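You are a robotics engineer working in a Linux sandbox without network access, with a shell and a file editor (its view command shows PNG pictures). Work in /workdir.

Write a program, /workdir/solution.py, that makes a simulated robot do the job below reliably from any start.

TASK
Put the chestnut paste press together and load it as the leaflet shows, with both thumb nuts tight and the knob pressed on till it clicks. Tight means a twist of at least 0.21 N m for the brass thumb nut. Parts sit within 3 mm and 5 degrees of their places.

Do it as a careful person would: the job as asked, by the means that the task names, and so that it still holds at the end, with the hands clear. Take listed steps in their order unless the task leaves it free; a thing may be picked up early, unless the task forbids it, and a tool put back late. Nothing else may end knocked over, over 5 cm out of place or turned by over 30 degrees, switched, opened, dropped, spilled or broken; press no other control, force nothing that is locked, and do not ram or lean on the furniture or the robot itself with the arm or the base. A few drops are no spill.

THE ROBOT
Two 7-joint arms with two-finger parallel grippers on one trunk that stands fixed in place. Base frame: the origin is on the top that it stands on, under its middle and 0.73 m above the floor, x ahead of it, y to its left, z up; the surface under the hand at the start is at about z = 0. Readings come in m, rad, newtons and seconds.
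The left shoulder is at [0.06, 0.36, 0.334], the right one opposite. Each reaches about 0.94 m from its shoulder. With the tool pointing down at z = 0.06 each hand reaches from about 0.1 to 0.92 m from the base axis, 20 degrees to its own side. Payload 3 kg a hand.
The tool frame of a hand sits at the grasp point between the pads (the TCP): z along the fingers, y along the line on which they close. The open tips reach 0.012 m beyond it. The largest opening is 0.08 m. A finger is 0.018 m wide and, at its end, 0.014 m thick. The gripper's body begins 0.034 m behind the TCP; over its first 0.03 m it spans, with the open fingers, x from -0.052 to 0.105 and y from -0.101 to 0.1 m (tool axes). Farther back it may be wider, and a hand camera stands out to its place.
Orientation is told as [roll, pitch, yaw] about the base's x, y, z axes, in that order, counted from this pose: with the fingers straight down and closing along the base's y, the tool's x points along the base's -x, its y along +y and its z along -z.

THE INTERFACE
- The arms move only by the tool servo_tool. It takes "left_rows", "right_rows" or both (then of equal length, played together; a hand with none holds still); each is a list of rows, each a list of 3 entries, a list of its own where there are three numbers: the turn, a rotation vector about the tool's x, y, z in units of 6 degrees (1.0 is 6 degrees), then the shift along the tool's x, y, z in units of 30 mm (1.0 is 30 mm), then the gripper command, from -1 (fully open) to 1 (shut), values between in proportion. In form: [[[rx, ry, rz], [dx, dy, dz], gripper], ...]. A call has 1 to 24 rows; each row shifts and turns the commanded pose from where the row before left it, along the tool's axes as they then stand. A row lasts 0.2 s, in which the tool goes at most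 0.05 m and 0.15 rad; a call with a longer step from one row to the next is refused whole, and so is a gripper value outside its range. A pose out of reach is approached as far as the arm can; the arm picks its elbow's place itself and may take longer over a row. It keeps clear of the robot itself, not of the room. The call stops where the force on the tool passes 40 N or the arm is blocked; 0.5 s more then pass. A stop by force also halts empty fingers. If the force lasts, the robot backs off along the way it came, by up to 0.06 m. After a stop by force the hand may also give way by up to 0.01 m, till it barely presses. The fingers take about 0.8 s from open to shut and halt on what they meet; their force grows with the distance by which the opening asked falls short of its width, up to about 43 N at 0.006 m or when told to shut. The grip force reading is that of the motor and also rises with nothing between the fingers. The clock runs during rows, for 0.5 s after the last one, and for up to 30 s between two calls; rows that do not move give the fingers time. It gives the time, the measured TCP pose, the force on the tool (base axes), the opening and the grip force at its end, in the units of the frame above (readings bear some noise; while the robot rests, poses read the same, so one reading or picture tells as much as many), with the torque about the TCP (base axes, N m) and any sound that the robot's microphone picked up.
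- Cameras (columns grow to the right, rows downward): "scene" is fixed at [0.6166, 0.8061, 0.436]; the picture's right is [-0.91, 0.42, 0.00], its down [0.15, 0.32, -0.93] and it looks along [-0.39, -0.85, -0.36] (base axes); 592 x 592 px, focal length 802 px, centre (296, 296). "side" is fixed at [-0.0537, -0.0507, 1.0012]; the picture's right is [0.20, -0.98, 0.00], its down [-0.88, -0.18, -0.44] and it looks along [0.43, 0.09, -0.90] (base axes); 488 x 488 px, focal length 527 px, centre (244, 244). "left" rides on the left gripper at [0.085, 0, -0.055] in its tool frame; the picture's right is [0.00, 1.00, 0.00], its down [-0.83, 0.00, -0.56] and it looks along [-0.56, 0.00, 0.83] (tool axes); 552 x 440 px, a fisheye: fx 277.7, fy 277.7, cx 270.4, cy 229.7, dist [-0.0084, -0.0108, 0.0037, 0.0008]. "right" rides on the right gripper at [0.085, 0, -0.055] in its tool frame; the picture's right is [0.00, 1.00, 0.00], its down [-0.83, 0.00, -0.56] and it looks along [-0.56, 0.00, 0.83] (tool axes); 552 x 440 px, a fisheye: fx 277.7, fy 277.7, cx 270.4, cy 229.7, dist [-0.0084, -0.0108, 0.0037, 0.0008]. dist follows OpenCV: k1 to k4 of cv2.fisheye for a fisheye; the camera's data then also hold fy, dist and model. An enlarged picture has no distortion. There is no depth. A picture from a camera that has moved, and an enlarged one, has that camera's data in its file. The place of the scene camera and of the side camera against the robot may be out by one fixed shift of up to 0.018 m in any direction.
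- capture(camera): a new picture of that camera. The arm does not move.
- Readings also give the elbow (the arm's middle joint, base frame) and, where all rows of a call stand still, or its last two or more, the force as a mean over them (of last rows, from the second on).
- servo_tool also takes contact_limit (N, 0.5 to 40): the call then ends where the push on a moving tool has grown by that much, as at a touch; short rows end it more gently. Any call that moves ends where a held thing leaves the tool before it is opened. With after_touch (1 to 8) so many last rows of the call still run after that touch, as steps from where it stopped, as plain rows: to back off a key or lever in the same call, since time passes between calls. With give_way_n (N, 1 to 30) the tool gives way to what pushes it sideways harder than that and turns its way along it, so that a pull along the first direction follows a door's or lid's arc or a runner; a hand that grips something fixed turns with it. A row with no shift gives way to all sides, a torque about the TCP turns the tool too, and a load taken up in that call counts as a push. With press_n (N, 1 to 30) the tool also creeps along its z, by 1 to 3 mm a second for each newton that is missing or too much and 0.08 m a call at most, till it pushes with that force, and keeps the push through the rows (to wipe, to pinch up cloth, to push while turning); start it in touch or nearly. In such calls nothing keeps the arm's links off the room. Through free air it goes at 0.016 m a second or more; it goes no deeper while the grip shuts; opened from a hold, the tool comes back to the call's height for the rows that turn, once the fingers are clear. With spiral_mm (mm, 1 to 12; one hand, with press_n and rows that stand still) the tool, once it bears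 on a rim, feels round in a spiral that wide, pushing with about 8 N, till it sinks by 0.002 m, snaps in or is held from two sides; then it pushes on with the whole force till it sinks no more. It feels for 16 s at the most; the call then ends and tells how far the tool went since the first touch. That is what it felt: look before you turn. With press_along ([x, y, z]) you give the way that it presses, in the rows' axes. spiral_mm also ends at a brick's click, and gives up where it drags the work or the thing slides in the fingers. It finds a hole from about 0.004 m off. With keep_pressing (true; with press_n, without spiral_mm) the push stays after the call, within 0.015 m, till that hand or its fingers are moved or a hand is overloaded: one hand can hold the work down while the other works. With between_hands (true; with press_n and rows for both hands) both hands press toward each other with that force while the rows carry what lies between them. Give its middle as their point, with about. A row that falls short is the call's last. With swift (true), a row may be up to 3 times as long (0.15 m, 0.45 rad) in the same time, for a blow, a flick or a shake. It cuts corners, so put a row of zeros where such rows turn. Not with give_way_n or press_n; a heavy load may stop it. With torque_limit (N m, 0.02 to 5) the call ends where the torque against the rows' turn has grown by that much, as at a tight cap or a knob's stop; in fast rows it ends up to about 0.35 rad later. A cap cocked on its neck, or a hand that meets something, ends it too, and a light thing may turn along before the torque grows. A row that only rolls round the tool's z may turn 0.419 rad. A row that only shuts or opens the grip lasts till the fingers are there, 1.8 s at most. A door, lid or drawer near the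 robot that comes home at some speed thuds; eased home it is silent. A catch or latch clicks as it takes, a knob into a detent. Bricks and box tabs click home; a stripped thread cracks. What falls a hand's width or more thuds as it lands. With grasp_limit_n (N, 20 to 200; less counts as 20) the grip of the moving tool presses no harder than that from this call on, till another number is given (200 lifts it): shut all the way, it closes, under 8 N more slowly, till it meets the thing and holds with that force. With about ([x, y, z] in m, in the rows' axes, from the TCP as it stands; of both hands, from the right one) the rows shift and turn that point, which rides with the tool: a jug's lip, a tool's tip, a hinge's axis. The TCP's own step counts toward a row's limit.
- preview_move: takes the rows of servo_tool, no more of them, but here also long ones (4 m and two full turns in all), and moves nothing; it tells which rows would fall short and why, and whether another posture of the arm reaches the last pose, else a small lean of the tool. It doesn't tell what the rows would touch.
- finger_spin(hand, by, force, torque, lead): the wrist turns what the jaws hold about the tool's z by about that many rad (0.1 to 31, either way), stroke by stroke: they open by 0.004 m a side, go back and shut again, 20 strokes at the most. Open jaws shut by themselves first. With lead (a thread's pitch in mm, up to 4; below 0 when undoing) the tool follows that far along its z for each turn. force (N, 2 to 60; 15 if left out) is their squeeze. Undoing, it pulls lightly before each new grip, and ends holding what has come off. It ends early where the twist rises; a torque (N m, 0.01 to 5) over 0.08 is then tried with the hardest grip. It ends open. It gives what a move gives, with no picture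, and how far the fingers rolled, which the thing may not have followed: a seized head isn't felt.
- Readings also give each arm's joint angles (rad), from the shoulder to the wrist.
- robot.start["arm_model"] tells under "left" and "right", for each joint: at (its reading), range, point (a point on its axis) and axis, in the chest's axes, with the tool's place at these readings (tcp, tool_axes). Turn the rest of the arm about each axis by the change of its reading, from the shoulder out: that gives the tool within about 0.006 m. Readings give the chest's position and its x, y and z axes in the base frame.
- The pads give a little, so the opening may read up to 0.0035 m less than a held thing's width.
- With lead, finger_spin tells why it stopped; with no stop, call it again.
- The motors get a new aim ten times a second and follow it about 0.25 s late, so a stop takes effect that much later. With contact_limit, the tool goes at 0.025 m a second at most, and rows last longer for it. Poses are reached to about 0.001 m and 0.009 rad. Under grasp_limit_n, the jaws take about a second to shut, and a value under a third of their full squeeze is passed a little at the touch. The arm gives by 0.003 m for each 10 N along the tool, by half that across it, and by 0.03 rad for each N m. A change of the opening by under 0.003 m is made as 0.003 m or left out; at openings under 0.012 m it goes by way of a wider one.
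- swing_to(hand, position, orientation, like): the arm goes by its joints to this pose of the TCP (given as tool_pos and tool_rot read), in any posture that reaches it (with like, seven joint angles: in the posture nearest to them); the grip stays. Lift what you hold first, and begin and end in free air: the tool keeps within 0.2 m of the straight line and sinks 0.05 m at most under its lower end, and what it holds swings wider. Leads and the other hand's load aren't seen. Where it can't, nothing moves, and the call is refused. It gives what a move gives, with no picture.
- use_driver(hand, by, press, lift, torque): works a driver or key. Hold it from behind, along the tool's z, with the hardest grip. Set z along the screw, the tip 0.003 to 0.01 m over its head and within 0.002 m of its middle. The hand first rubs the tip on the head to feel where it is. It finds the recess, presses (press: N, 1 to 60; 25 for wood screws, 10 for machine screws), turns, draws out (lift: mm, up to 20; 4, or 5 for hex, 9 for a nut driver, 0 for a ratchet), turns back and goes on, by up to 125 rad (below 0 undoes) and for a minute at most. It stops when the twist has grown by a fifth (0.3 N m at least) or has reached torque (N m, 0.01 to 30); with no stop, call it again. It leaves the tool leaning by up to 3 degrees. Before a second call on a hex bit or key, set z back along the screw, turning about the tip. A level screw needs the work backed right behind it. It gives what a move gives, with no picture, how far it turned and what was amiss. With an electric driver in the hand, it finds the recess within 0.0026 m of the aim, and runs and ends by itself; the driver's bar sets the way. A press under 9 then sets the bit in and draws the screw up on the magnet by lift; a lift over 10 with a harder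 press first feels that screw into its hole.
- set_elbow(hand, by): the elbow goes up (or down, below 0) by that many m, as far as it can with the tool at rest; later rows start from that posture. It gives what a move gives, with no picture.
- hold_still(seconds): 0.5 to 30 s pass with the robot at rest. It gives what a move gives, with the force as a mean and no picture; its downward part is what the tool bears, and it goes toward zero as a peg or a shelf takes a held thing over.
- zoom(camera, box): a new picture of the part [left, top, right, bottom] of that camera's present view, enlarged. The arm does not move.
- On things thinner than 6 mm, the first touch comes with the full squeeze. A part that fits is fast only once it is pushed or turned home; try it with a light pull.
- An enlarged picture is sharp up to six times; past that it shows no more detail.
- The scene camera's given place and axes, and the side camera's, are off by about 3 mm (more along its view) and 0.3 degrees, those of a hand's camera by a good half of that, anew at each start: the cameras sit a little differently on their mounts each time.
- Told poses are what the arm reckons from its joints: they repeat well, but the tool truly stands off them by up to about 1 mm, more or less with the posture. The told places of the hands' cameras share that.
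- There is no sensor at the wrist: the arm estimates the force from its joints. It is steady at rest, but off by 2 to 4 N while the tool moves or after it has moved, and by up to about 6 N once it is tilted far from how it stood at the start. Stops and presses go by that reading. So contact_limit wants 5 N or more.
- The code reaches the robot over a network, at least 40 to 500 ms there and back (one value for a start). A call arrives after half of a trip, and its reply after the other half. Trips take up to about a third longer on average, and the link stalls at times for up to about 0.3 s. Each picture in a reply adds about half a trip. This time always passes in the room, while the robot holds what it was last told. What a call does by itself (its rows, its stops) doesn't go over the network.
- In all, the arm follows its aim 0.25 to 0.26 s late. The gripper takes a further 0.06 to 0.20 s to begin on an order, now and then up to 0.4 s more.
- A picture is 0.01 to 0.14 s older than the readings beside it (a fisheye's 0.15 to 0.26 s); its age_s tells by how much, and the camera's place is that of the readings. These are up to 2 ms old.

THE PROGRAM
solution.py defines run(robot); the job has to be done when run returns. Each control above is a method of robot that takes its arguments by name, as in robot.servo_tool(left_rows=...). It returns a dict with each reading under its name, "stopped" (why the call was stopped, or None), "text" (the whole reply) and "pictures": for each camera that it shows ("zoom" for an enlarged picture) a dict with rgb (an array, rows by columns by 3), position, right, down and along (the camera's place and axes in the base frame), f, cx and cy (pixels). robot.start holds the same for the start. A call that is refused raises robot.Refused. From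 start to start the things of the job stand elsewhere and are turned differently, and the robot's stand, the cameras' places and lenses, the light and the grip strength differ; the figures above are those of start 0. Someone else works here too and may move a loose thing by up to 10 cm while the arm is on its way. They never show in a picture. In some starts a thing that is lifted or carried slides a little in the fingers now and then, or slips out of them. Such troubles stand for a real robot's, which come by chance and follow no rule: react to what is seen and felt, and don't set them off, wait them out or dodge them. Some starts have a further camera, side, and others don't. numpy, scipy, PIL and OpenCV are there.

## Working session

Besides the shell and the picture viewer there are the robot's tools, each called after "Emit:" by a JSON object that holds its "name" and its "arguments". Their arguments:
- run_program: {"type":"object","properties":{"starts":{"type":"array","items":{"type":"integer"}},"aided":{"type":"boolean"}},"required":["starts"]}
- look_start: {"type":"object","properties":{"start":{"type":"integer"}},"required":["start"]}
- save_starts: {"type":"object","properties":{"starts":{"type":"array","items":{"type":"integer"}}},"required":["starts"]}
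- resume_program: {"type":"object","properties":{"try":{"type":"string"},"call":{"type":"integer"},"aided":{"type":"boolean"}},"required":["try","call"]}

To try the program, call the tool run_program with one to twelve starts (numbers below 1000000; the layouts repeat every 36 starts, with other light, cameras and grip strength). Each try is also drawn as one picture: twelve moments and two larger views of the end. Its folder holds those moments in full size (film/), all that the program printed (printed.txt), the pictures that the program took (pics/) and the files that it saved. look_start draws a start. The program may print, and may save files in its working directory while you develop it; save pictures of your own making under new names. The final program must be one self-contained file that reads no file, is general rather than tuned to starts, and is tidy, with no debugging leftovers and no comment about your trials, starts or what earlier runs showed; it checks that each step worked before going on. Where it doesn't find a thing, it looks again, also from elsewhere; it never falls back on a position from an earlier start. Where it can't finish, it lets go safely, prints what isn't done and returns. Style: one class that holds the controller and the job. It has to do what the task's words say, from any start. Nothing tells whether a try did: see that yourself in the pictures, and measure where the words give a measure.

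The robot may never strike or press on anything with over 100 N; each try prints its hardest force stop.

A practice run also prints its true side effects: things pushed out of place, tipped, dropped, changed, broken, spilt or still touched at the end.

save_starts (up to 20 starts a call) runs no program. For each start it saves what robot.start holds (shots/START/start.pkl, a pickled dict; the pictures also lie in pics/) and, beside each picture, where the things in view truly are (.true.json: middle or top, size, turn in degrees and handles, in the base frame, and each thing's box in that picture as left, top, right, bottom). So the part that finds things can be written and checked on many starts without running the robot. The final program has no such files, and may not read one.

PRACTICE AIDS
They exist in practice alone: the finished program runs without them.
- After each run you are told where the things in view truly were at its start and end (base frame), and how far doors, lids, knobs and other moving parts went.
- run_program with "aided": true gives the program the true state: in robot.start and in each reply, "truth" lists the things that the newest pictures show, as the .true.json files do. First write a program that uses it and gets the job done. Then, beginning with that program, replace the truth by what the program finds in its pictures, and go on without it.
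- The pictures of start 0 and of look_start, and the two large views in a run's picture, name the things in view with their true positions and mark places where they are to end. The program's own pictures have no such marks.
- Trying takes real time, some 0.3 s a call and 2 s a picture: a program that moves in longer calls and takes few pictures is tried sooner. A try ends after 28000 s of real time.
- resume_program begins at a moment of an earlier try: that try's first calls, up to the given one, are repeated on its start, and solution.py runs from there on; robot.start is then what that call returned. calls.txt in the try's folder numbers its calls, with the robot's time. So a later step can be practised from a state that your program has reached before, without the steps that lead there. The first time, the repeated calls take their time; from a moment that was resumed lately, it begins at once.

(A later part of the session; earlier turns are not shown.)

Emit:
{"name": "run_program", "arguments": {"starts": [52,55,38,42], "aided": true}}

```text
start 52: the program ran to its end; ended at 1822 s after 1146 calls; force stops 0; side effects: none; picture: runs/055_start52/film.png
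truly, at the start (base frame, m): press base middle [0.293, 0.149, 0.089], turned -92.0 degrees; catch cup middle [0.079, 0.068, 0.01], turned -178.0 degrees; barrel shelf middle [0.275, 0.346, 0.019], turned -4.0 degrees; perforated die middle [0.34, -0.158, 0.015], turned 108.0 degrees; red seal ring middle [0.601, -0.203, 0.004], turned -170.0 degrees; clear barrel middle [0.155, 0.123, 0.025], turned -86.0 degrees; chestnut paste roll middle [0.421, 0.191, 0.018], turned -95.0 degrees; piston middle [0.409, 0.097, 0.043], turned -39.0 degrees; long sleeve middle [0.418, 0.372, 0.053], turned -93.0 degrees; long sleeve middle [0.415, 0.316, 0.053], turned -93.0 degrees; top bar middle [0.281, 0.431, 0.02], turned -4.0 degrees; guide bush middle [0.197, -0.28, 0.009], turned 96.0 degrees; brass thumb nut middle [0.261, -0.048, 0.007], turned 120.0 degrees; brass thumb nut middle [0.335, -0.055, 0.007], turned -105.0 degrees; round knob middle [0.583, -0.13, 0.013], turned -179.0 degrees; peg block middle [0.417, 0.344, 0.015], turned -93.0 degrees
truly, at the end (base frame, m): press base middle [0.293, 0.149, 0.089], turned -92.0 degrees; catch cup middle [0.294, 0.149, 0.028], turned -149.0 degrees; barrel shelf middle [0.293, 0.149, 0.066], turned -92.0 degrees; perforated die middle [0.293, 0.149, 0.077], turned 146.0 degrees; red seal ring middle [0.293, 0.149, 0.081], turned -65.0 degrees; clear barrel middle [0.292, 0.15, 0.11], turned -78.0 degrees; chestnut paste roll middle [0.293, 0.149, 0.109], turned -138.0 degrees; piston middle [0.292, 0.149, 0.169], turned -81.0 degrees; long sleeve middle [0.295, 0.211, 0.111], turned 60.0 degrees; long sleeve middle [0.29, 0.087, 0.111], turned -125.0 degrees; top bar middle [0.293, 0.149, 0.157], turned -92.0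 degrees; guide bush middle [0.292, 0.149, 0.161], turned 53.0 degrees; brass thumb nut middle [0.29, 0.087, 0.169], turned 132.0 degrees; brass thumb nut middle [0.295, 0.211, 0.169], turned -35.0 degrees; round knob middle [0.292, 0.149, 0.215], turned -164.0 degrees
truly, parts that move: window handle turns from 0 (shut) to 90 (open) degrees: 0 at the start, 0 to 0 on the way, 0 at the end; window sash turns from 0 (shut) to 80 (open) degrees: 0 at the start, 0 to 0 on the way, 0 at the end
cup: the cup is not where it was
shelf: it has slipped out of the fingers
bush: the arm fell short of its aim
knob: it has slipped out of the fingers

start 55: the program ran to its end; ended at 258 s after 123 calls; force stops 0; side effects: none; picture: runs/055_start55/film.png
truly, at the start (base frame, m): press base middle [0.277, 0.014, 0.089], turned -91.0 degrees; catch cup middle [0.103, 0.037, 0.01], turned 74.0 degrees; barrel shelf middle [0.244, 0.232, 0.019], turned -5.0 degrees; perforated die middle [0.159, -0.252, 0.015], turned 8.0 degrees; red seal ring middle [0.419, -0.041, 0.004], turned -49.0 degrees; clear barrel middle [0.282, -0.276, 0.025], turned 100.0 degrees; chestnut paste roll middle [0.353, -0.33, 0.018], turned -60.0 degrees; piston middle [0.55, -0.212, 0.043], turned -137.0 degrees; long sleeve middle [0.414, 0.182, 0.053], turned -77.0 degrees; long sleeve middle [0.427, 0.127, 0.053], turned -77.0 degrees; top bar middle [0.251, 0.317, 0.02], turned -5.0 degrees; guide bush middle [0.446, -0.379, 0.009], turned 120.0 degrees; brass thumb nut middle [0.253, -0.336, 0.007], turned 11.0 degrees; brass thumb nut middle [0.299, -0.414, 0.007], turned -85.0 degrees; round knob middle [0.407, -0.24, 0.013], turned 131.0 degrees; press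 leaflet middle [0.59, 0.069, 0.133], turned -88.0 degrees
truly, at the end (base frame, m): press base middle [0.277, 0.014, 0.089], turned -91.0 degrees; catch cup middle [0.099, 0.032, 0.01], turned 74.0 degrees; barrel shelf middle [0.244, 0.232, 0.019], turned -5.0 degrees; perforated die middle [0.159, -0.252, 0.015], turned 8.0 degrees; red seal ring middle [0.419, -0.041, 0.004], turned -49.0 degrees; clear barrel middle [0.282, -0.276, 0.025], turned 100.0 degrees; chestnut paste roll middle [0.353, -0.33, 0.018], turned -60.0 degrees; piston middle [0.55, -0.212, 0.043], turned -137.0 degrees; long sleeve middle [0.414, 0.182, 0.053], turned -77.0 degrees; long sleeve middle [0.427, 0.127, 0.053], turned -77.0 degrees; top bar middle [0.251, 0.317, 0.02], turned -5.0 degrees; guide bush middle [0.446, -0.379, 0.009], turned 120.0 degrees; brass thumb nut middle [0.253, -0.336, 0.007], turned 11.0 degrees; brass thumb nut middle [0.299, -0.414, 0.007], turned -85.0 degrees; round knob middle [0.407, -0.24, 0.013], turned 131.0 degrees; long rest middle [0.248, 0.274, 0.008], turned -95.0 degrees
cup: the cup is not where it was
cup: the hand can't bring it down
cup: there is no clear way for the arm
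cup: there is no clear way for the arm
cup: there is no clear way for the arm
cup: there is no clear way for the arm
cup: there is no clear way for the arm
cup: there is no clear way for the arm
cup: there is no clear way for the arm
cup: there is no clear way for the arm
cup: there is no clear way for the arm
cup: there is no clear way for the arm
Not done: cup, shelf, die, ring, barrel, paste, piston, sleeve, sleeve, bar, bush, nut, nut, knob
end: the other arm can't get out of the way

start 38: the program ran to its end; ended at 1575 s after 972 calls; force stops 0; side effects: none; picture: runs/055_start38/film.png
truly, at the start (base frame, m): press base middle [0.334, 0.104, 0.089], turned 24.0 degrees; catch cup middle [0.125, 0.074, 0.01], turned 121.0 degrees; barrel shelf middle [0.273, 0.251, 0.019], turned 0.0 degrees; perforated die middle [0.204, -0.035, 0.015], turned 1.0 degrees; red seal ring middle [0.078, -0.192, 0.004], turned -175.0 degrees; clear barrel middle [0.316, -0.103, 0.025], turned 19.0 degrees; chestnut paste roll middle [0.464, -0.138, 0.021], turned -153.0 degrees; piston middle [0.438, -0.277, 0.043], turned -98.0 degrees; long sleeve middle [0.416, 0.291, 0.053], turned -68.0 degrees; long sleeve middle [0.437, 0.239, 0.053], turned -68.0 degrees; top bar middle [0.273, 0.337, 0.02], turned 0.0 degrees; guide bush middle [0.228, -0.129, 0.009], turned 155.0 degrees; brass thumb nut middle [0.576, -0.246, 0.007], turned 100.0 degrees; brass thumb nut middle [0.402, -0.06, 0.007], turned 175.0 degrees; round knob middle [0.321, -0.314, 0.013], turned 62.0 degrees; press leaflet middle [0.597, 0.126, 0.133], turned -89.0 degrees
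truly, at the end (base frame, m): press base middle [0.333, 0.104, 0.089], turned 24.0 degrees; catch cup middle [0.333, 0.103, 0.028], turned -36.0 degrees; barrel shelf middle [0.333, 0.104, 0.066], turned -156.0 degrees; perforated die middle [0.332, 0.105, 0.077], turned -44.0 degrees; red seal ring middle [0.333, 0.105, 0.081], turned 109.0 degrees; clear barrel middle [0.331, 0.105, 0.11], turned 93.0 degrees; chestnut paste roll middle [0.331, 0.104, 0.109], turned 64.0 degrees; piston middle [0.332, 0.105, 0.169], turned -94.0 degrees; long sleeve middle [0.389, 0.13, 0.111], turned -73.0 degrees; long sleeve middle [0.277, 0.079, 0.111], turned -134.0 degrees; top bar middle [0.333, 0.105, 0.157], turned 24.0 degrees; guide bush middle [0.332, 0.104, 0.161], turned -111.0 degrees; brass thumb nut middle [0.39, 0.13, 0.169], turned -114.0 degrees; brass thumb nut middle [0.277, 0.079, 0.169], turned 168.0 degrees; round knob middle [0.332, 0.105, 0.215], turned 135.0 degrees
ring: it has slipped out of the fingers
paste: the paste is not where it was
nut: it has slipped out of the fingers

start 42: the program ran to its end; ended at 1681 s after 1099 calls; force stops 0; side effects: none; picture: runs/055_start42/film.png
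truly, at the start (base frame, m): press base middle [0.285, 0.318, 0.089], turned 3.0 degrees; catch cup middle [0.105, 0.203, 0.01], turned 176.0 degrees; barrel shelf middle [0.208, 0.483, 0.019], turned -7.0 degrees; perforated die middle [0.183, -0.119, 0.015], turned -113.0 degrees; red seal ring middle [0.085, 0.105, 0.004], turned 32.0 degrees; clear barrel middle [0.317, -0.006, 0.025], turned -177.0 degrees; chestnut paste roll middle [0.293, 0.116, 0.018], turned 12.0 degrees; piston middle [0.293, -0.153, 0.043], turned 67.0 degrees; long sleeve middle [0.382, 0.479, 0.053], turned -75.0 degrees; long sleeve middle [0.396, 0.425, 0.053], turned -75.0 degrees; top bar middle [0.218, 0.569, 0.02], turned -7.0 degrees; guide bush middle [0.538, 0.007, 0.009], turned 117.0 degrees; brass thumb nut middle [0.346, -0.079, 0.007], turned 69.0 degrees; brass thumb nut middle [0.54, 0.065, 0.007], turned -131.0 degrees; round knob middle [0.323, 0.188, 0.013], turned -10.0 degrees; paste board middle [0.406, 0.115, 0.002], turned -90.0 degrees
truly, at the end (base frame, m): press base middle [0.285, 0.319, 0.089], turned 3.0 degrees; catch cup middle [0.286, 0.318, 0.028], turned -140.0 degrees; barrel shelf middle [0.286, 0.32, 0.066], turned -177.0 degrees; perforated die middle [0.286, 0.32, 0.077], turned -48.0 degrees; red seal ring middle [0.286, 0.32, 0.081], turned -43.0 degrees; clear barrel middle [0.286, 0.32, 0.11], turned -54.0 degrees; chestnut paste roll middle [0.285, 0.32, 0.109], turned 65.0 degrees; piston middle [0.286, 0.321, 0.169], turned 70.0 degrees; long sleeve middle [0.223, 0.315, 0.111], turned 28.0 degrees; long sleeve middle [0.346, 0.323, 0.111], turned -101.0 degrees; top bar middle [0.285, 0.319, 0.157], turned 3.0 degrees; guide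 bush middle [0.286, 0.32, 0.161], turned 168.0 degrees; brass thumb nut middle [0.223, 0.315, 0.169], turned 95.0 degrees; brass thumb nut middle [0.347, 0.322, 0.169], turned -83.0 degrees; round knob middle [0.286, 0.321, 0.215], turned 34.0 degrees
truly, parts that move: window sash turns from 0 (shut) to 80 (open) degrees: 0 at the start, 0 to 0 on the way, 0 at the end
die: the die is not where it was
```

```bash
cd /workdir && python3 dev/story.py 055 && cat runs/055_start55/trace.txt | cut -c1-260 | sed -n 25,140p
```

```text
== 055_start38
   ring | 7.4 l0 | !slip | #232 S (80,32):0.89 | 29.7 l48 R | 6.2 l0
   paste | 2.0 l0 | !gone | #355 S (460,-140,L13):0.76 | 1.8 r13
   nut | 3.5 r0 | 3.4 r0 | !slip | #615 S (401,-60):0.79 (460,-37):0.78 | 3.9 r0 | 4.2 r0 | 3.6 r0
== 055_start42
   die | 11.7 l0 R | 3.3 r0 | !gone | #206 S (409,-38):0.72 | 3.4 r0
== 055_start52
   cup | 19.6 r24 R | 4.1 r0 | !gone | #99 S (499,-158):0.65 | 4.7 r0
   shelf | 11.6 r0 | !slip | #182 S (264,261,L24):0.72 | 27.4 r26 R | 10.8 r0
   bush | 5.4 l0 | !the arm fell short of its aim | #550 S (199,-279):0.92 | 8.6 l12
   knob | 18.0 r24 R | !slip | #965 S (588,-116,L62):0.48 | 48.2 l54 R | #1022 S (349,-124,L63):0.64 | 2.0 l17 R | #1107 S (270,-119):0.79 | 3.7 l0
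== 055_start55
   cup | 21.5 r30 R | !gone | #75 S (106,33,L180):0.66 | 26.8 l24 R | hover | !the hand can't bring it down | !there is no clear way for the arm | !Not done: cup, shelf, die, ring, barrel, paste, piston, sleeve, sleeve | !end: the other arm can't get out of the way
#36 74s   . r grip [ 278.  -139.   367.2]  w=66.1 F [ 1.5 -0.8  0.7]   
#37 79s   . r swing_straight<swing [106.5  38.9 287.4]  w=66.1 F [ 1.7 -1.6  1.4]   
#38 80s   . r hover [106.6  38.9 287.5]  w=66.1 F [ 1.8 -1.6  1.5]   
#39 80s   . hover ok r [106.6  39.   22.4] 1.6 [ 1.3 -0.1 -0.   2.3  0.3  1.4 -2.6] [ 1.2  0.5  0.2  2.4  0.3  0.8 -2.8]
#40 80s PART cup moved [-2.2 -2.2  0. ] like 0.54 ERR cup [-2.1  1.1 -0.6] lean 0.0/0
#41 83s   . r go_down<take [103.9  36.4  81.7]  w=66.1 F [-0.4 -1.7  2.5]   
#42 84s   . r go_down<take [103.7  36.8  57.8]  w=66.1 F [ 1.1 -1.7  2.7]   
#43 84s PART cup moved [0. 0. 0.] like 0.06 ERR cup [-2.1  1.1 -0.6] lean 0.0/0
cup: the cup is not where it was
#44 86s   . r grip<free_hand [103.5  36.9  57.9]  w=74.0 F [ 1.1 -1.7  2.4]   
#45 88s   . r rise<free_hand [104.3  36.4 283.2]  w=74.0 F [ 1.2 -1.7  0.3]   
#46 90s   . r grip<survey [104.3  36.5 282.9]  w=79.9 F [ 1.1 -1.7  0.7]   
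#47 92s   . r swing_straight<swing [ 384.8 -149.8  321.5]  w=79.9 F [ 0.3 -0.1 -0.1]   
#48 94s   . r swing_straight<swing [ 418.  -479.4  367.1]  w=79.9 F [ 1.  -1.1  0. ]   
#49 95s   . r survey<advance [ 417.8 -479.1  366.8]  w=79.9 F [ 1.1 -1.2  0.1]   
#52 98s   . r swing_straight<swing [ 507.2 -180.   366.4]  w=79.9 F [ 0.5 -0.4  0.8]   
#53 100s   . r survey<advance [ 507.7 -179.   366.6]  w=79.9 F [ 0.2 -0.7  0.7]   
#56 102s   . r swing_straight<swing [ 277.8 -139.1  366.4]  w=79.9 F [ 1.  -1.2  1.1]   
#57 103s   . r survey<advance [ 278.2 -139.   366.3]  w=79.9 F [ 1.1 -1.1  1.1]   
#60 106s   . r swing_straight<swing [ 466.3 -519.2  601.9]  w=79.9 F [-0.1  0.   1.4]   
#61 109s   . r swing_straight<swing [  91.7 -808.6  747. ]  w=79.9 F [ 0.9 -0.8  0.1]   
#62 111s   . l grip<survey [  1.8 805.8 747. ]  w=79.9 F [-0.2 -1.5  0.6]   
#63 114s   . l swing_straight<swing [285.  787.6 584.2]  w=79.9 F [0.9 0.  2.4]   
#64 116s   . l swing_straight<swing [418.6 520.6 366.1]  w=79.9 F [1.3 0.6 1. ]   
#65 118s   . l survey<advance [418.3 520.1 366.5]  w=79.9 F [1.4 0.5 1.1]   
#68 120s   . l swing_straight<swing [509.  181.4 365.9]  w=79.9 F [1.  1.3 1.5]   
#69 122s   . l survey<advance [508.5 180.3 366.2]  w=79.9 F [1.8 0.5 1.7]   
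#72 125s   . l swing_straight<swing [278.6 140.3 366.2]  w=79.9 F [1.2 1.8 0.5]   
#73 126s   . l survey<advance [279.  140.2 366.3]  w=79.9 F [1.2 1.8 0.5]   
#75 126s SURVEY cpu 54 base [277.6  14. ] 89 shelf(245,232):0.71 bar(252,317):0.74 ring(419,-41):0.94 die(160,-252):0.76 paste(352,-330):0.84 bush(445,-379):0.90 nut(299,-413):0.81 nut(253,-336):0.75 knob(407,-240):0.73 piston(550,-212):0.60 sleeve(414,181):0.
#75 126s rss 457 ===== cup
#75 126s PLAN cup cost 26.8 left tilt 24 pick 7.3 put 0.7 RELAY[400.5 420. ] cpu 1
#76 157s   . l grip [279.  140.2 366.2]  w=65.0 F [1.2 1.7 0.6]   
#77 165s   . l swing_straight<swing [390.  429.9 552.6]  w=65.0 F [0.2 0.  1.2]   
#78 167s   . l swing_straight<swing [163.4 627.6 721.4]  w=65.0 F [ 2.1  0.1 -0.2]   
#79 170s   . l swing_straight<swing [400.3 624.8 445.7]  w=65.0 F [1.9 1.  0.9]   
#80 171s   . l swing_straight<swing [448.  390.9 215.7]  w=65.0 F [ 1.8 -0.1  0. ]   
#81 174s   . l swing_straight<swing [107.9  32.6 301.4]  w=65.0 F [1.3 0.  1. ]   
#82 175s   . l hover [107.9  32.6 301.3]  w=65.0 F [1.3 0.  1. ]   
#83 175s   . hover ok l [108.1  33.   17.1] 7.3 [-0.8  1.3  2.   2.7 -0.7  1.2 -1. ] [ 0.2  0.6  0.8  2.8 -0.4  0.1 -1.7]
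#84 175s PART cup moved [-0.  -1.3  0.1] like 0.53 ERR cup [1.5 6.2 1.5] lean 179.6/0
#85 178s   . l go_down<take [107.5  31.4  81.6]  w=65.0 F [0.9 1.  0.8]   
#86 180s   . l go_down<take [108.2  32.   59. ]  w=65.0 F [-0.2 -1.   1.8]   
#87 180s PART cup moved [-8.6  5.3  0.2] like 0.22 ERR cup [-5.4 -0.6 -1.3] lean 179.1/0
#88 182s   . l take [99.6 36.5 38.6]  w=65.0 F [0.9 0.8 0.1]   
#89 184s   . l take [99.2 38.1 17.6]  w=65.0 F [2.1 0.2 1.8]   
#90 186s   . l take [100.   37.7  15.5]  w=65.0 F [2.4 0.9 2.3]  STOP  the force on the tool changed by as much as was asked; the  
#91 187s   . l grip<take [100.   37.7  15.5]  w=53.5 F [2.5 0.4 1.6]   
#92 191s   . l rise [ 98.7  37.8 283.4] u=289.3 w=53.5 F [ 0.9 -0.5 -0.7]   
#92 191s HOVER refused l [396.5 420.   32. ] 0.7 [-0.1  0.2  0.   2.  -0.1  2.1 -0.1] [-0.1  0.7 -0.   2.  -0.1  1.5 -0.1]
#92 191s HOVER refused l [333.9 452.3  32.6] 0.7 [-0.3  0.  -0.1  2.2  0.1  2.   0.1] [-0.4  0.6  0.   2.2  0.1  1.4  0. ]
#92 191s HOVER refused l [423.9 392.3  32.6] 0.7 [-0.3  0.2 -0.   2.   0.3  2.1  0.2] [-0.3  0.7  0.1  2.   0.2  1.5  0.1]
#92 191s HOVER refused l [392.3 363.9  32.6] 1.0 [-0.3 -0.  -0.1  2.4  0.6  1.8  0.5] [-0.5  0.6  0.1  2.3  0.6  1.3  0.2]
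cup: the hand can't bring it down
#93 204s   . l swing_straight<swing [108.1  32.7 300.7] u=306.7 w=53.5 F [ 2.4  0.  -0.3]   
#94 205s   . l hover<bring [108.1  32.8 300.6] u=306.6 w=53.5 F [ 2.4  0.1 -0.3]   
#95 205s   . hover ok l [108.1  33.   17.1] 7.3 [-0.8  1.3  2.   2.7 -0.7  1.2 -1. ] [ 0.2  0.6  0.8  2.8 -0.4  0.1 -1.7]
#96 207s   . l go_down<set_down [109.1  32.3  79. ] u=85.0 w=53.5 F [ 1.9 -1.6  0.8]   
#97 209s   . l go_down<set_down [108.7  33.4  55. ] u=61.0 w=53.5 F [1.4 1.1 1.2]   
#98 209s LOAD cup change [11.4  0.1 -6. ] [ 0.2 -0.3 -0.1] sup 0.33 ERR cup [ 5.8 -0.2  3.6] lean 179.7/1 | prior cup [-5.7 -0.3 -2.4] lean 179.6/1
#99 211s   . l set_down<free_hand [95.5 31.2 20.4] u=27.2 w=53.5 F [1.3 0.3 0.6]   
#100 213s   . l set_down<free_hand [95.6 31.3 15.6] u=22.4 w=53.5 F [ 1.1 -0.5  1.6]  STOP  the force on the tool changed by as much as was asked; the  
#101 215s   . l grip<let_go [95.6 31.3 15.6]  w=61.4 F [ 1.4 -0.4  1.6]   
#102 217s   . l let_go<set_down [96.9 31.2 42.1]  w=61.4 F [2.2 1.1 0.2]   
#103 220s   . l rise<set_down [ 97.1  31.  279.7]  w=61.4 F [ 2.3 -0.1 -0.8]   
#104 221s   . l grip<survey [ 97.6  31.2 280. ]  w=79.9 F [ 3.1  0.3 -1.2]   
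cup: there is no clear way for the arm
#105 224s   . l grip<free_hand [ 97.6  31.2 280. ]  w=79.9 F [ 3.1  0.3 -1.2]   
#106 224s   . l grip<survey [ 97.6  31.2 280. ]  w=79.9 F [ 3.2  0.3 -1.2]   
cup: there is no clear way for the arm
#107 227s   . l grip<free_hand [ 97.6  31.2 280. ]  w=79.9 F [ 3.1  0.3 -1.2]   
#108 228s   . l grip<survey [ 97.6  31.2 280. ]  w=79.9 F [ 3.1  0.3 -1.2]   
cup: there is no clear way for the arm
#109 231s   . l grip<free_hand [ 97.6  31.2 280. ]  w=79.9 F [ 3.2  0.3 -1.2]   
#110 232s   . l grip<survey [ 97.6  31.2 280. ]  w=79.9 F [ 3.2  0.3 -1.2]   
cup: there is no clear way for the arm
#111 235s   . l grip<free_hand [ 97.6  31.2 280. ]  w=79.9 F [ 3.1  0.3 -1.2]   
#112 236s   . l grip<survey [ 97.6  31.2 280. ]  w=79.9 F [ 3.1  0.3 -1.2]   
cup: there is no clear way for the arm
#113 239s   . l grip<free_hand [ 97.6  31.2 280. ]  w=79.9 F [ 3.2  0.3 -1.1]   
#114 240s   . l grip<survey [ 97.6  31.2 280. ]  w=79.9 F [ 3.2  0.3 -1.1]   
cup: there is no clear way for the arm
#115 242s   . l grip<free_hand [ 97.6  31.2 280. ]  w=79.9 F [ 3.2  0.3 -1.2]   
#116 243s   . l grip<survey [ 97.6  31.2 280. ]  w=79.9 F [ 3.1  0.3 -1.1]   
cup: there is no clear way for the arm
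#117 246s   . l grip<free_hand [ 97.6  31.2 280. ]  w=79.9 F [ 3.2  0.3 -1.2]   
#118 247s   . l grip<survey [ 97.6  31.2 280. ]  w=79.9 F [ 3.2  0.4 -1.2]   
cup: there is no clear way for the arm
#119 250s   . l grip<free_hand [ 97.6  31.2 280. ]  w=79.9 F [ 3.2  0.4 -1.1]   
#120 251s   . l grip<survey [ 97.6  31.2 280. ]  w=79.9 F [ 3.2  0.4 -1.1]   
cup: there is no clear way for the arm
#121 254s   . l grip<free_hand [ 97.6  31.2 280. ]  w=79.9 F [ 3.2  0.4 -1.1]   
#122 255s   . l grip<survey [ 97.6  31.2 280. ]  w=79.9 F [ 3.1  0.4 -1.1]   
cup: there is no clear way for the arm
#123 258s   . l grip<free_hand [ 97.6  31.2 280. ]  w=79.9 F [ 3.2  0.4 -1.1]   
Not done: cup, shelf, die, ring, barrel, paste, piston, sleeve, sleeve, bar, bush, nut, nut, knob
end: the other arm can't get out of the way
#123 258s END cpu 148
```

```bash
cd /workdir && cat src/g_plan.py && cat src/d_room.py
```

```text
# ----------------------------------------------------------------------------------------------
# Planning
# ----------------------------------------------------------------------------------------------

TILTS = np.array([0, 12, -12, 24, -24, -30, 36, -36, 48, 54, 60]) * DEG
RELAY_COST = 7
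EASY_REACH = (300, 690)
DRAG_LEVER = 200
DRAG_GRIP = leaflet_step("sleeve", 70, ON_POSTS, 18, 16)
WAYPOINTS = [(-0.5, 2.5), (-0.05, 2.05), (-0.5, 1.5)]
FALLEN_TILTS = np.array([0, -12, 12, -24, 24, -30, -36, 36, 48, 60]) * DEG
CARRY_TILTS = np.array([0, -15, 15, -30, 30, 48]) * DEG
CARRY_COST = 45
TIPPING = 63 * DEG


def grasp_of(step, spot, tilt):
    """The tool's pose in the frame of the part that it holds."""
    axes = tool_axes(0, tilt)
    reach = 6 * abs(np.cos(tilt)) + 9 * abs(np.sin(tilt))
    height = step.tip + (reach if abs(tilt) < 130 * DEG else -reach)
    return frame((*spot, height) - (FINGER_TIP - 6) * axes[:, 2], axes)


def hold_on(step, lying, middle, axes, width):
    """A grip around some point of a fallen part, as deep as the table allows."""
    tool = frame(middle - 5 * axes[:, 2], axes)
    sag = max(2.5 - apply(tool, hand_skin(width)[len(HAND_SKIN):])[:, 2].min(), 0)
    return Record(step=leaflet_step(step.kind, step.seat, step.gates, width, SHAPES[step.kind].height),
                  grasp=inverse(lying) @ raised(tool, sag), picks={})


def drop_of(hold, rest):
    """How far above a pose on the table a part has to be let go, as the hand can't follow it down."""
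    return max(2.4 - apply(rest @ hold.grasp, hand_skin(hold.step.width + 8))[:, 2].min(), 0)


def turns_of(step, lean):
    """Ways to grip a fallen part and put it down turned towards upright."""
    form, ways = SHAPES[step.kind], []
    steady = np.arctan2(form.tubes[0, 2], form.height / 2)
    grips = HEAD_GRIPS[step.kind] if lean > UPSIDE_DOWN else SIDE_GRIPS[step.kind]
    for (height, width), tilt, side in product(grips, FALLEN_TILTS, (1, -1)):
        lying = resting(step.kind, -side * lean, 0)
        hold = hold_on(step, lying, apply(lying, (0, 0, height)), tool_axes(0, tilt), width)
        for left in {max(lean - turn * DEG, 0) for turn in (125, 105, 90, 75)}:
            rest = resting(step.kind, -side * left, 0)
            drop = drop_of(hold, rest)
            if drop < 20:
                cost = (12 * left + drop / 4) / steady + 3 * abs(tilt)
                ways.append(Record(hold=hold, rest=raised(rest, drop), cost=cost))
    return ways


def carries_of(step, lean):
    """Ways to carry a fallen part off as it lies. Jaws that come askew turn it as they shut."""
    form, lying, ways = SHAPES[step.kind], resting(step.kind, lean, 0), []
    surface = apply(lying, np.vstack([circle(radius, z) for _, _, radius, low, high in form.tubes
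                                      for z in np.linspace(low, high, int((high - low) / 4) + 2)]))
    heights = form.height * np.array([0.5, 0.12, 0.88] if form.height > 60 else [0.5])
    for height, skew, tilt in product(heights, range(0, 360, 90 if step.kind == "paste" else 30), CARRY_TILTS):
        tool = frame(apply(lying, (0, 0, height)), tool_axes(skew * DEG, tilt))
        along, across, _ = apply(inverse(tool), surface).T
        low, high = np.percentile(across[abs(along) < 11], (0, 100))
        if high - low < 70:
            hold = hold_on(step, lying, apply(tool, (0, (low + high) / 2, 0)), tool[:3, :3], round(high - low))
            hold.step.slack = hold.step.width - 4
            cost = CARRY_COST + 3 * abs(tilt) + 10 * abs(np.sin(2 * skew * DEG)) + abs(height - form.height / 2) / 10
            ways.append(Record(hold=hold, rest=lying, cost=cost))
    return ways


def tips_of(step, pose):
    """Ways to grip a slab that lies askew across its width, and to put it down so that it tips flat."""
    _, half_width, _, thickness = SHAPES[step.kind].slab
    roll, _, yaw = Rotation.from_matrix(pose[:3, :3]).as_euler("xyz")
    level = np.round(roll / np.pi) * np.pi
    rest, ways = resting(step.kind, level + np.clip(roll - level, -TIPPING, TIPPING), 0), []
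    width = round(2 * half_width * abs(np.cos(roll)) + thickness * abs(np.sin(roll)))
    height = half_width - 8 if width < 2 * thickness else 4 - half_width * abs(np.sin(roll))
    for at, higher, side, tilt in product((-64, -36, 36, 64), (0, 4), (0, np.pi), CARRY_TILTS):
        middle = apply(pose, (at, 0, thickness / 2)) + (0, 0, height + higher)
        hold = hold_on(step, pose, middle, tool_axes(yaw + side, tilt), width)
        hold.step.slack = width - 4
        cost = CARRY_COST + 3 * abs(tilt) + abs(at) / 10 + higher
        ways.append(Record(hold=hold, rest=raised(rest, drop_of(hold, rest)), cost=cost))
    return ways


def tilt_cost(tilt, at_press):
    """A hand that is tilted far sees badly how its load stands over the press."""
    return 12 * abs(tilt) + 55 * max(abs(tilt) - 12 * DEG, 0) * at_press


def fits_hand(kind, grasp):
    """Whether a part that is held in a grasp leaves the body of the hand free."""
    form, points = SHAPES[kind], apply(grasp, HAND_SKIN)
    within = (abs(points[:, :2]) < form.slab[:2]).all(1) if form.slab else norm(points[:, :2]) < form.radius
    return not (within & (abs(points[:, 2] - form.height / 2) < form.height / 2 + 3)).any()


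def grasp_on(part, grasp):
    """The tool's pose for a grasp of a part, leaving aside a slight lean of the part."""
    if lean_of(part.pose) > 4 * DEG:
        return part.pose @ grasp
    return frame(apply(part.pose, grasp[:3, 3]), spin(2, yaw_of(part.pose)) @ grasp[:3, :3])


def arm_is_clear(maps, hand, joints):
    """Whether forearm and wrist touch nothing, and the bulge at their side nothing in the room."""
    elbow, wrist, lower = limbs(hand, joints)
    spine = np.vstack([np.linspace(elbow, wrist, 9), apply(forward(hand, joints), [(0, 0, -207)])])
    bulge = wrist + FOREARM_BULGE * (1, SIDES[hand], 1) @ (lower @ spin(2, SIDES[hand] * joints[4])).T
    under = maps.arm[cell_of(bulge)]
    return ((maps.arm[cell_of(spine)] < spine[:, 2] - 62).all() and from_pole(spine).min() > 100
            and ((under < bulge[:, 2] - 58) | np.isin(under, IDLE_ARM_TOPS)).all())


def descent_to(maps, hand, tool, skin, crest):
    """The postures in which an arm goes down to a pose from the height crest, and their cost; None
    if it can't."""
    if clearance(maps, apply(tool, skin[::25])) < 2:
        return None
    points = apply(tool, skin)
    room, out = clearance(maps, points - (0, 0, 0.8)), way_out(maps.brink, points)
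    if room > 0 and out.any():
        room = min(room, clearance(maps, points + (0, 0, 55)), clearance(maps, points + out + (0, 0, 20)))
    if room < 2:
        return None
    line, worst = [None], norm(out) / 30
    for rise in np.linspace(0, max(crest - tool[2, 3], 30), 5):
        joints, strain = easiest_posture(hand, shifted(tool, out * (rise > 0) + (0, 0, rise)), line[-1])
        if joints is None or not arm_is_clear(maps, hand, joints):
            return None
        line.append(joints)
        worst = max(worst, strain)
    if not arm_is_clear(maps, hand, nearest_posture(hand, tool, line[-1])):
        return None
    return Record(hand=hand, tool=tool, low=line[1], high=line[-1], cost=worst + 20 / room)


def free_roll(maps, hand, joints, skin):
    """How far the tool can roll back and forth from a posture without touching anything."""
    pose, ends = forward(hand, joints), []
    for way in (-0.1, 0.1):
        roll = 0
        while (way * SIDES[hand] * (joints[6] + SIDES[hand] * roll - np.mean([JOINT_LOW[6], JOINT_HIGH[6]])) < 0.23
               and clearance(maps, apply(pose @ upright((0, 0, 0), roll + way), skin)) >= 4):
            roll += way
        ends.append(roll)
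    return ends


def swing_room(maps, hand, start, goal, skin):
    """The clearance of a swing between two postures, with some height to spare; -1 if the arm touches."""
    line = np.linspace(start, goal, 5 + int(abs(goal - start).max() / 0.08))
    if not all(arm_is_clear(maps, hand, joints) for joints in line[1:-1:2]):
        return -1
    return min(clearance(maps, apply(raised(forward(hand, joints), -25), skin)) for joints in line)


def stray(hand, start, goal):
    """How far the tool leaves the straight line in a swing."""
    path = np.array([forward(hand, joints)[:3, 3] for joints in np.linspace(start, goal, 9)])
    return norm(path - np.linspace(path[0], path[-1], 9)).max()


def route(maps, hand, start, goal, skin):
    """The shortest chain of swings to a posture that keeps clear of the room; empty if there is none.
    What is too close to something at the start only has to get no closer."""
    if swing_room(maps, hand, start, start, skin) < 0:
        points = apply(raised(forward(hand, start), -25), skin)
        skin = skin[[clearance(maps, point[None]) >= 6 for point in points]]
    stops = [start, goal] + [np.array([q1, q2, 0, q4, 0, np.pi - q2 - q4, q7])
                             for q1 in np.arange(-1.6, 1.3, 0.4) for q2, q4 in WAYPOINTS
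                             for q7 in np.linspace(start[6], goal[6], 3)]
    ends = min(swing_room(maps, hand, joints, joints, skin) for joints in (start, goal))
    for needed in np.unique(np.clip((30, 10, 4), 0, max(ends, 0)))[::-1]:
        queue, reached = [(0, 0, [0])], set()
        while queue:
            _, length, chain = heappop(queue)
            here = chain[-1]
            if here in reached or (here and swing_room(maps, hand, stops[chain[-2]], stops[here], skin) < needed):
                continue
            if here == 1:
                return [stops[index] for index in chain[1:]]
            reached.add(here)
            for index, joints in enumerate(stops):
                longer = length + 1 + norm(joints - stops[here])
                if index not in reached:
                    heappush(queue, (longer + norm(goal - joints) + (index != 1), longer, chain + [index]))
    return []


def dragged(base, at, way):
    """The poses that the base goes through as one of its posts is pulled along a straight way."""
    poses, count = [base], int(norm(way) / 10)
    for _ in range(count):
        shift = way @ poses[-1][:3, :3] / count
        poses.append(poses[-1] @ upright(shift + (at, 0, 0), np.sign(at) * shift[1] / DRAG_LEVER) @ frame((-at, 0, 0)))
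    return poses


def crampedness(base):
    """How far the posts stand from where a hand works with ease; past 1, hardly any can."""
    posts = apply(base, [(-POST, 0, 0), (POST, 0, 0)])
    spans = np.array([norm((posts - shoulder(hand))[:, :2]) for hand in SIDES])
    return np.maximum((EASY_REACH[0] - spans) / 25, (spans - EASY_REACH[1]) / 62).min(0).max(initial=0)


def free_places(kind, taken, tall):
    """Poses in which a part can stand on the table, well clear of the cells that are taken. Those
    come first that lie between the arms and away from the tall cells."""
    crowded = grown(taken, 12)
    places = lattice((150, 480, 0), 30) + (390, 0, 0)
    rank = norm((places - (400, 0, 0)) * (1.5, 1, 0)) - 2 * np.minimum(distances(tall)[cell_of(places)], 150)
    poses = [upright(place, yaw * DEG) for place in places[rank.argsort()]
             for yaw in (range(0, 180, 30) if SHAPES[kind].slab else [0])]
    a, b = SHAPES[kind].slab[:2] if SHAPES[kind].slab else [SHAPES[kind].radius + 10] * 2
    cover = box_skin((-a, a, -b, b, 0, 0), 8)
    return [pose for pose in poses if not crowded[cell_of(apply(pose, cover))].any()]
# ----------------------------------------------------------------------------------------------
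# The room as a map of heights
# ----------------------------------------------------------------------------------------------

CELL = 2
MAP_CORNER = np.array([-300, -1000])
MAP_SIZE = (650, 1000)
MARGINS = (0, 2, 4, 6, 10, 14, 20, 30)
ROBOT_FRONT = 200
UNSEEN_FROM = 650
TALLEST = 280
HOLDER_TOP = 14
IDLE_ARM_TOPS = (420, 700)
LEAFLET_SLOPE = 1.65
SILL_DEPTH = 62
SILL_LEVELS = (205, 275)
CELLS = np.moveaxis(np.indices(MAP_SIZE + (1,)), 0, -1)[:, :, 0] * CELL + (*(MAP_CORNER + CELL / 2), 0)


def cell_middles(z):
    return CELLS + (0, 0, z)


def distances(mask):
    return CELL * cv2.distanceTransform((~mask).astype(np.uint8), cv2.DIST_L2, 5).clip(0, sum(MAP_SIZE))


def grown(mask, margin):
    return distances(mask) <= margin


def cell_of(points):
    index = ((points[..., :2] - MAP_CORNER) // CELL).astype(int)
    return np.clip(index[..., 0], 0, MAP_SIZE[0] - 1), np.clip(index[..., 1], 0, MAP_SIZE[1] - 1)


def stamp(heights, outline, top):
    """Raises the map to top within the convex hull of some points."""
    corners = np.round(((outline[:, :2] - MAP_CORNER) / CELL - 0.5)[:, ::-1] * 16).astype(np.int32)
    patch = cv2.fillConvexPoly(np.zeros(MAP_SIZE, np.uint8), cv2.convexHull(corners), 1, shift=4)
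    np.maximum(heights, top, out=heights, where=patch > 0)


def stamp_part(heights, kind, pose):
    form = SHAPES[kind]
    if lean_of(pose) > FALLEN:
        stamp(heights, corners_of(kind, pose), corners_of(kind, pose)[:, 2].max())
    if form.slab:
        a, b, _, top = form.slab
        corners = apply(pose, [(x, y, top) for x in (-a, a) for y in (-b, b)])
        stamp(heights, corners, corners[:, 2].max())
    for x, outline in form.lathes:
        for radius, z in outline:
            rim = apply(pose, circle(radius, z, x))
            stamp(heights, rim, rim[:, 2].max())


@lru_cache(None)
def robot_heights():
    """The robot's feet and the leaning pole between them, with the room that they are to be left."""
    heights = np.zeros(MAP_SIZE, np.float32)
    stamp(heights, circle(55), 62)
    stamp(heights, np.vstack([circle(12, 0, x, y) for x in (-88, 62) for y in (-18, 18)]), 110)
    for x, _, z in np.linspace(*POLE, 25):
        stamp(heights, np.vstack([circle(34, 0, x), circle(34, 0, -200)]), z + 25)
    for hand in SIDES:
        x, y, _ = shoulder(hand)
        stamp(heights, np.vstack([circle(90, 0, x, y), circle(100, 0, x - 70, y)]), 140)
        stamp(heights, circle(90, 0, x, y), 400)
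    return heights


def stamp_idle_arm(heights, hand, angle):
    """The shoulder housing and the upper arm of an arm that waits with its first joint at an angle."""
    x, y, _ = shoulder(hand)
    dx, dy, _ = spin(2, SIDES[hand] * angle) @ (0, 62, 0)
    stamp(heights, np.vstack([circle(92, 0, x + dx, y + dy), circle(92, 0, x - dx, y - dy)]), IDLE_ARM_TOPS[0])
    stamp(heights, circle(90, 0, x, y), IDLE_ARM_TOPS[1])


def widened(heights, margin):
    return cv2.dilate(heights, cv2.getStructuringElement(cv2.MORPH_ELLIPSE, (2 * (margin // CELL) + 1,) * 2))


def maps_of(heights, brink):
    """The map grown sideways: by each of the margins for the hand, and by the forearm's radius.
    From the brink on, a window sill overhangs the table; only the hand may pass under it."""
    hand = [np.maximum(heights, robot_heights())]
    for more in np.diff(MARGINS):
        hand.append(widened(hand[-1], more))
    solid = np.maximum(heights, np.float32(SILL_LEVELS[1]) * (CELLS[..., 0] > brink))
    return Record(hand=np.array(hand), arm=widened(widened(solid, 24), 24), brink=brink)


def clearance(maps, points):
    """The widest of the margins that the points keep from everything; -1 if they touch."""
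    i, j = cell_of(points)
    x, _, z = points.T
    to_sill = maps.brink - x[(z > SILL_LEVELS[0]) & (z < SILL_LEVELS[1])].max(initial=0)
    kept = int(((maps.hand[:, i, j] < z).all(1) & (MARGINS < to_sill)).sum())
    return MARGINS[kept - 1] if kept else -1


def way_out(brink, points):
    """The shift that brings points out from under the sill."""
    return np.array([min(brink - 15 - points[:, 0].max(), 0), 0, 0])
```

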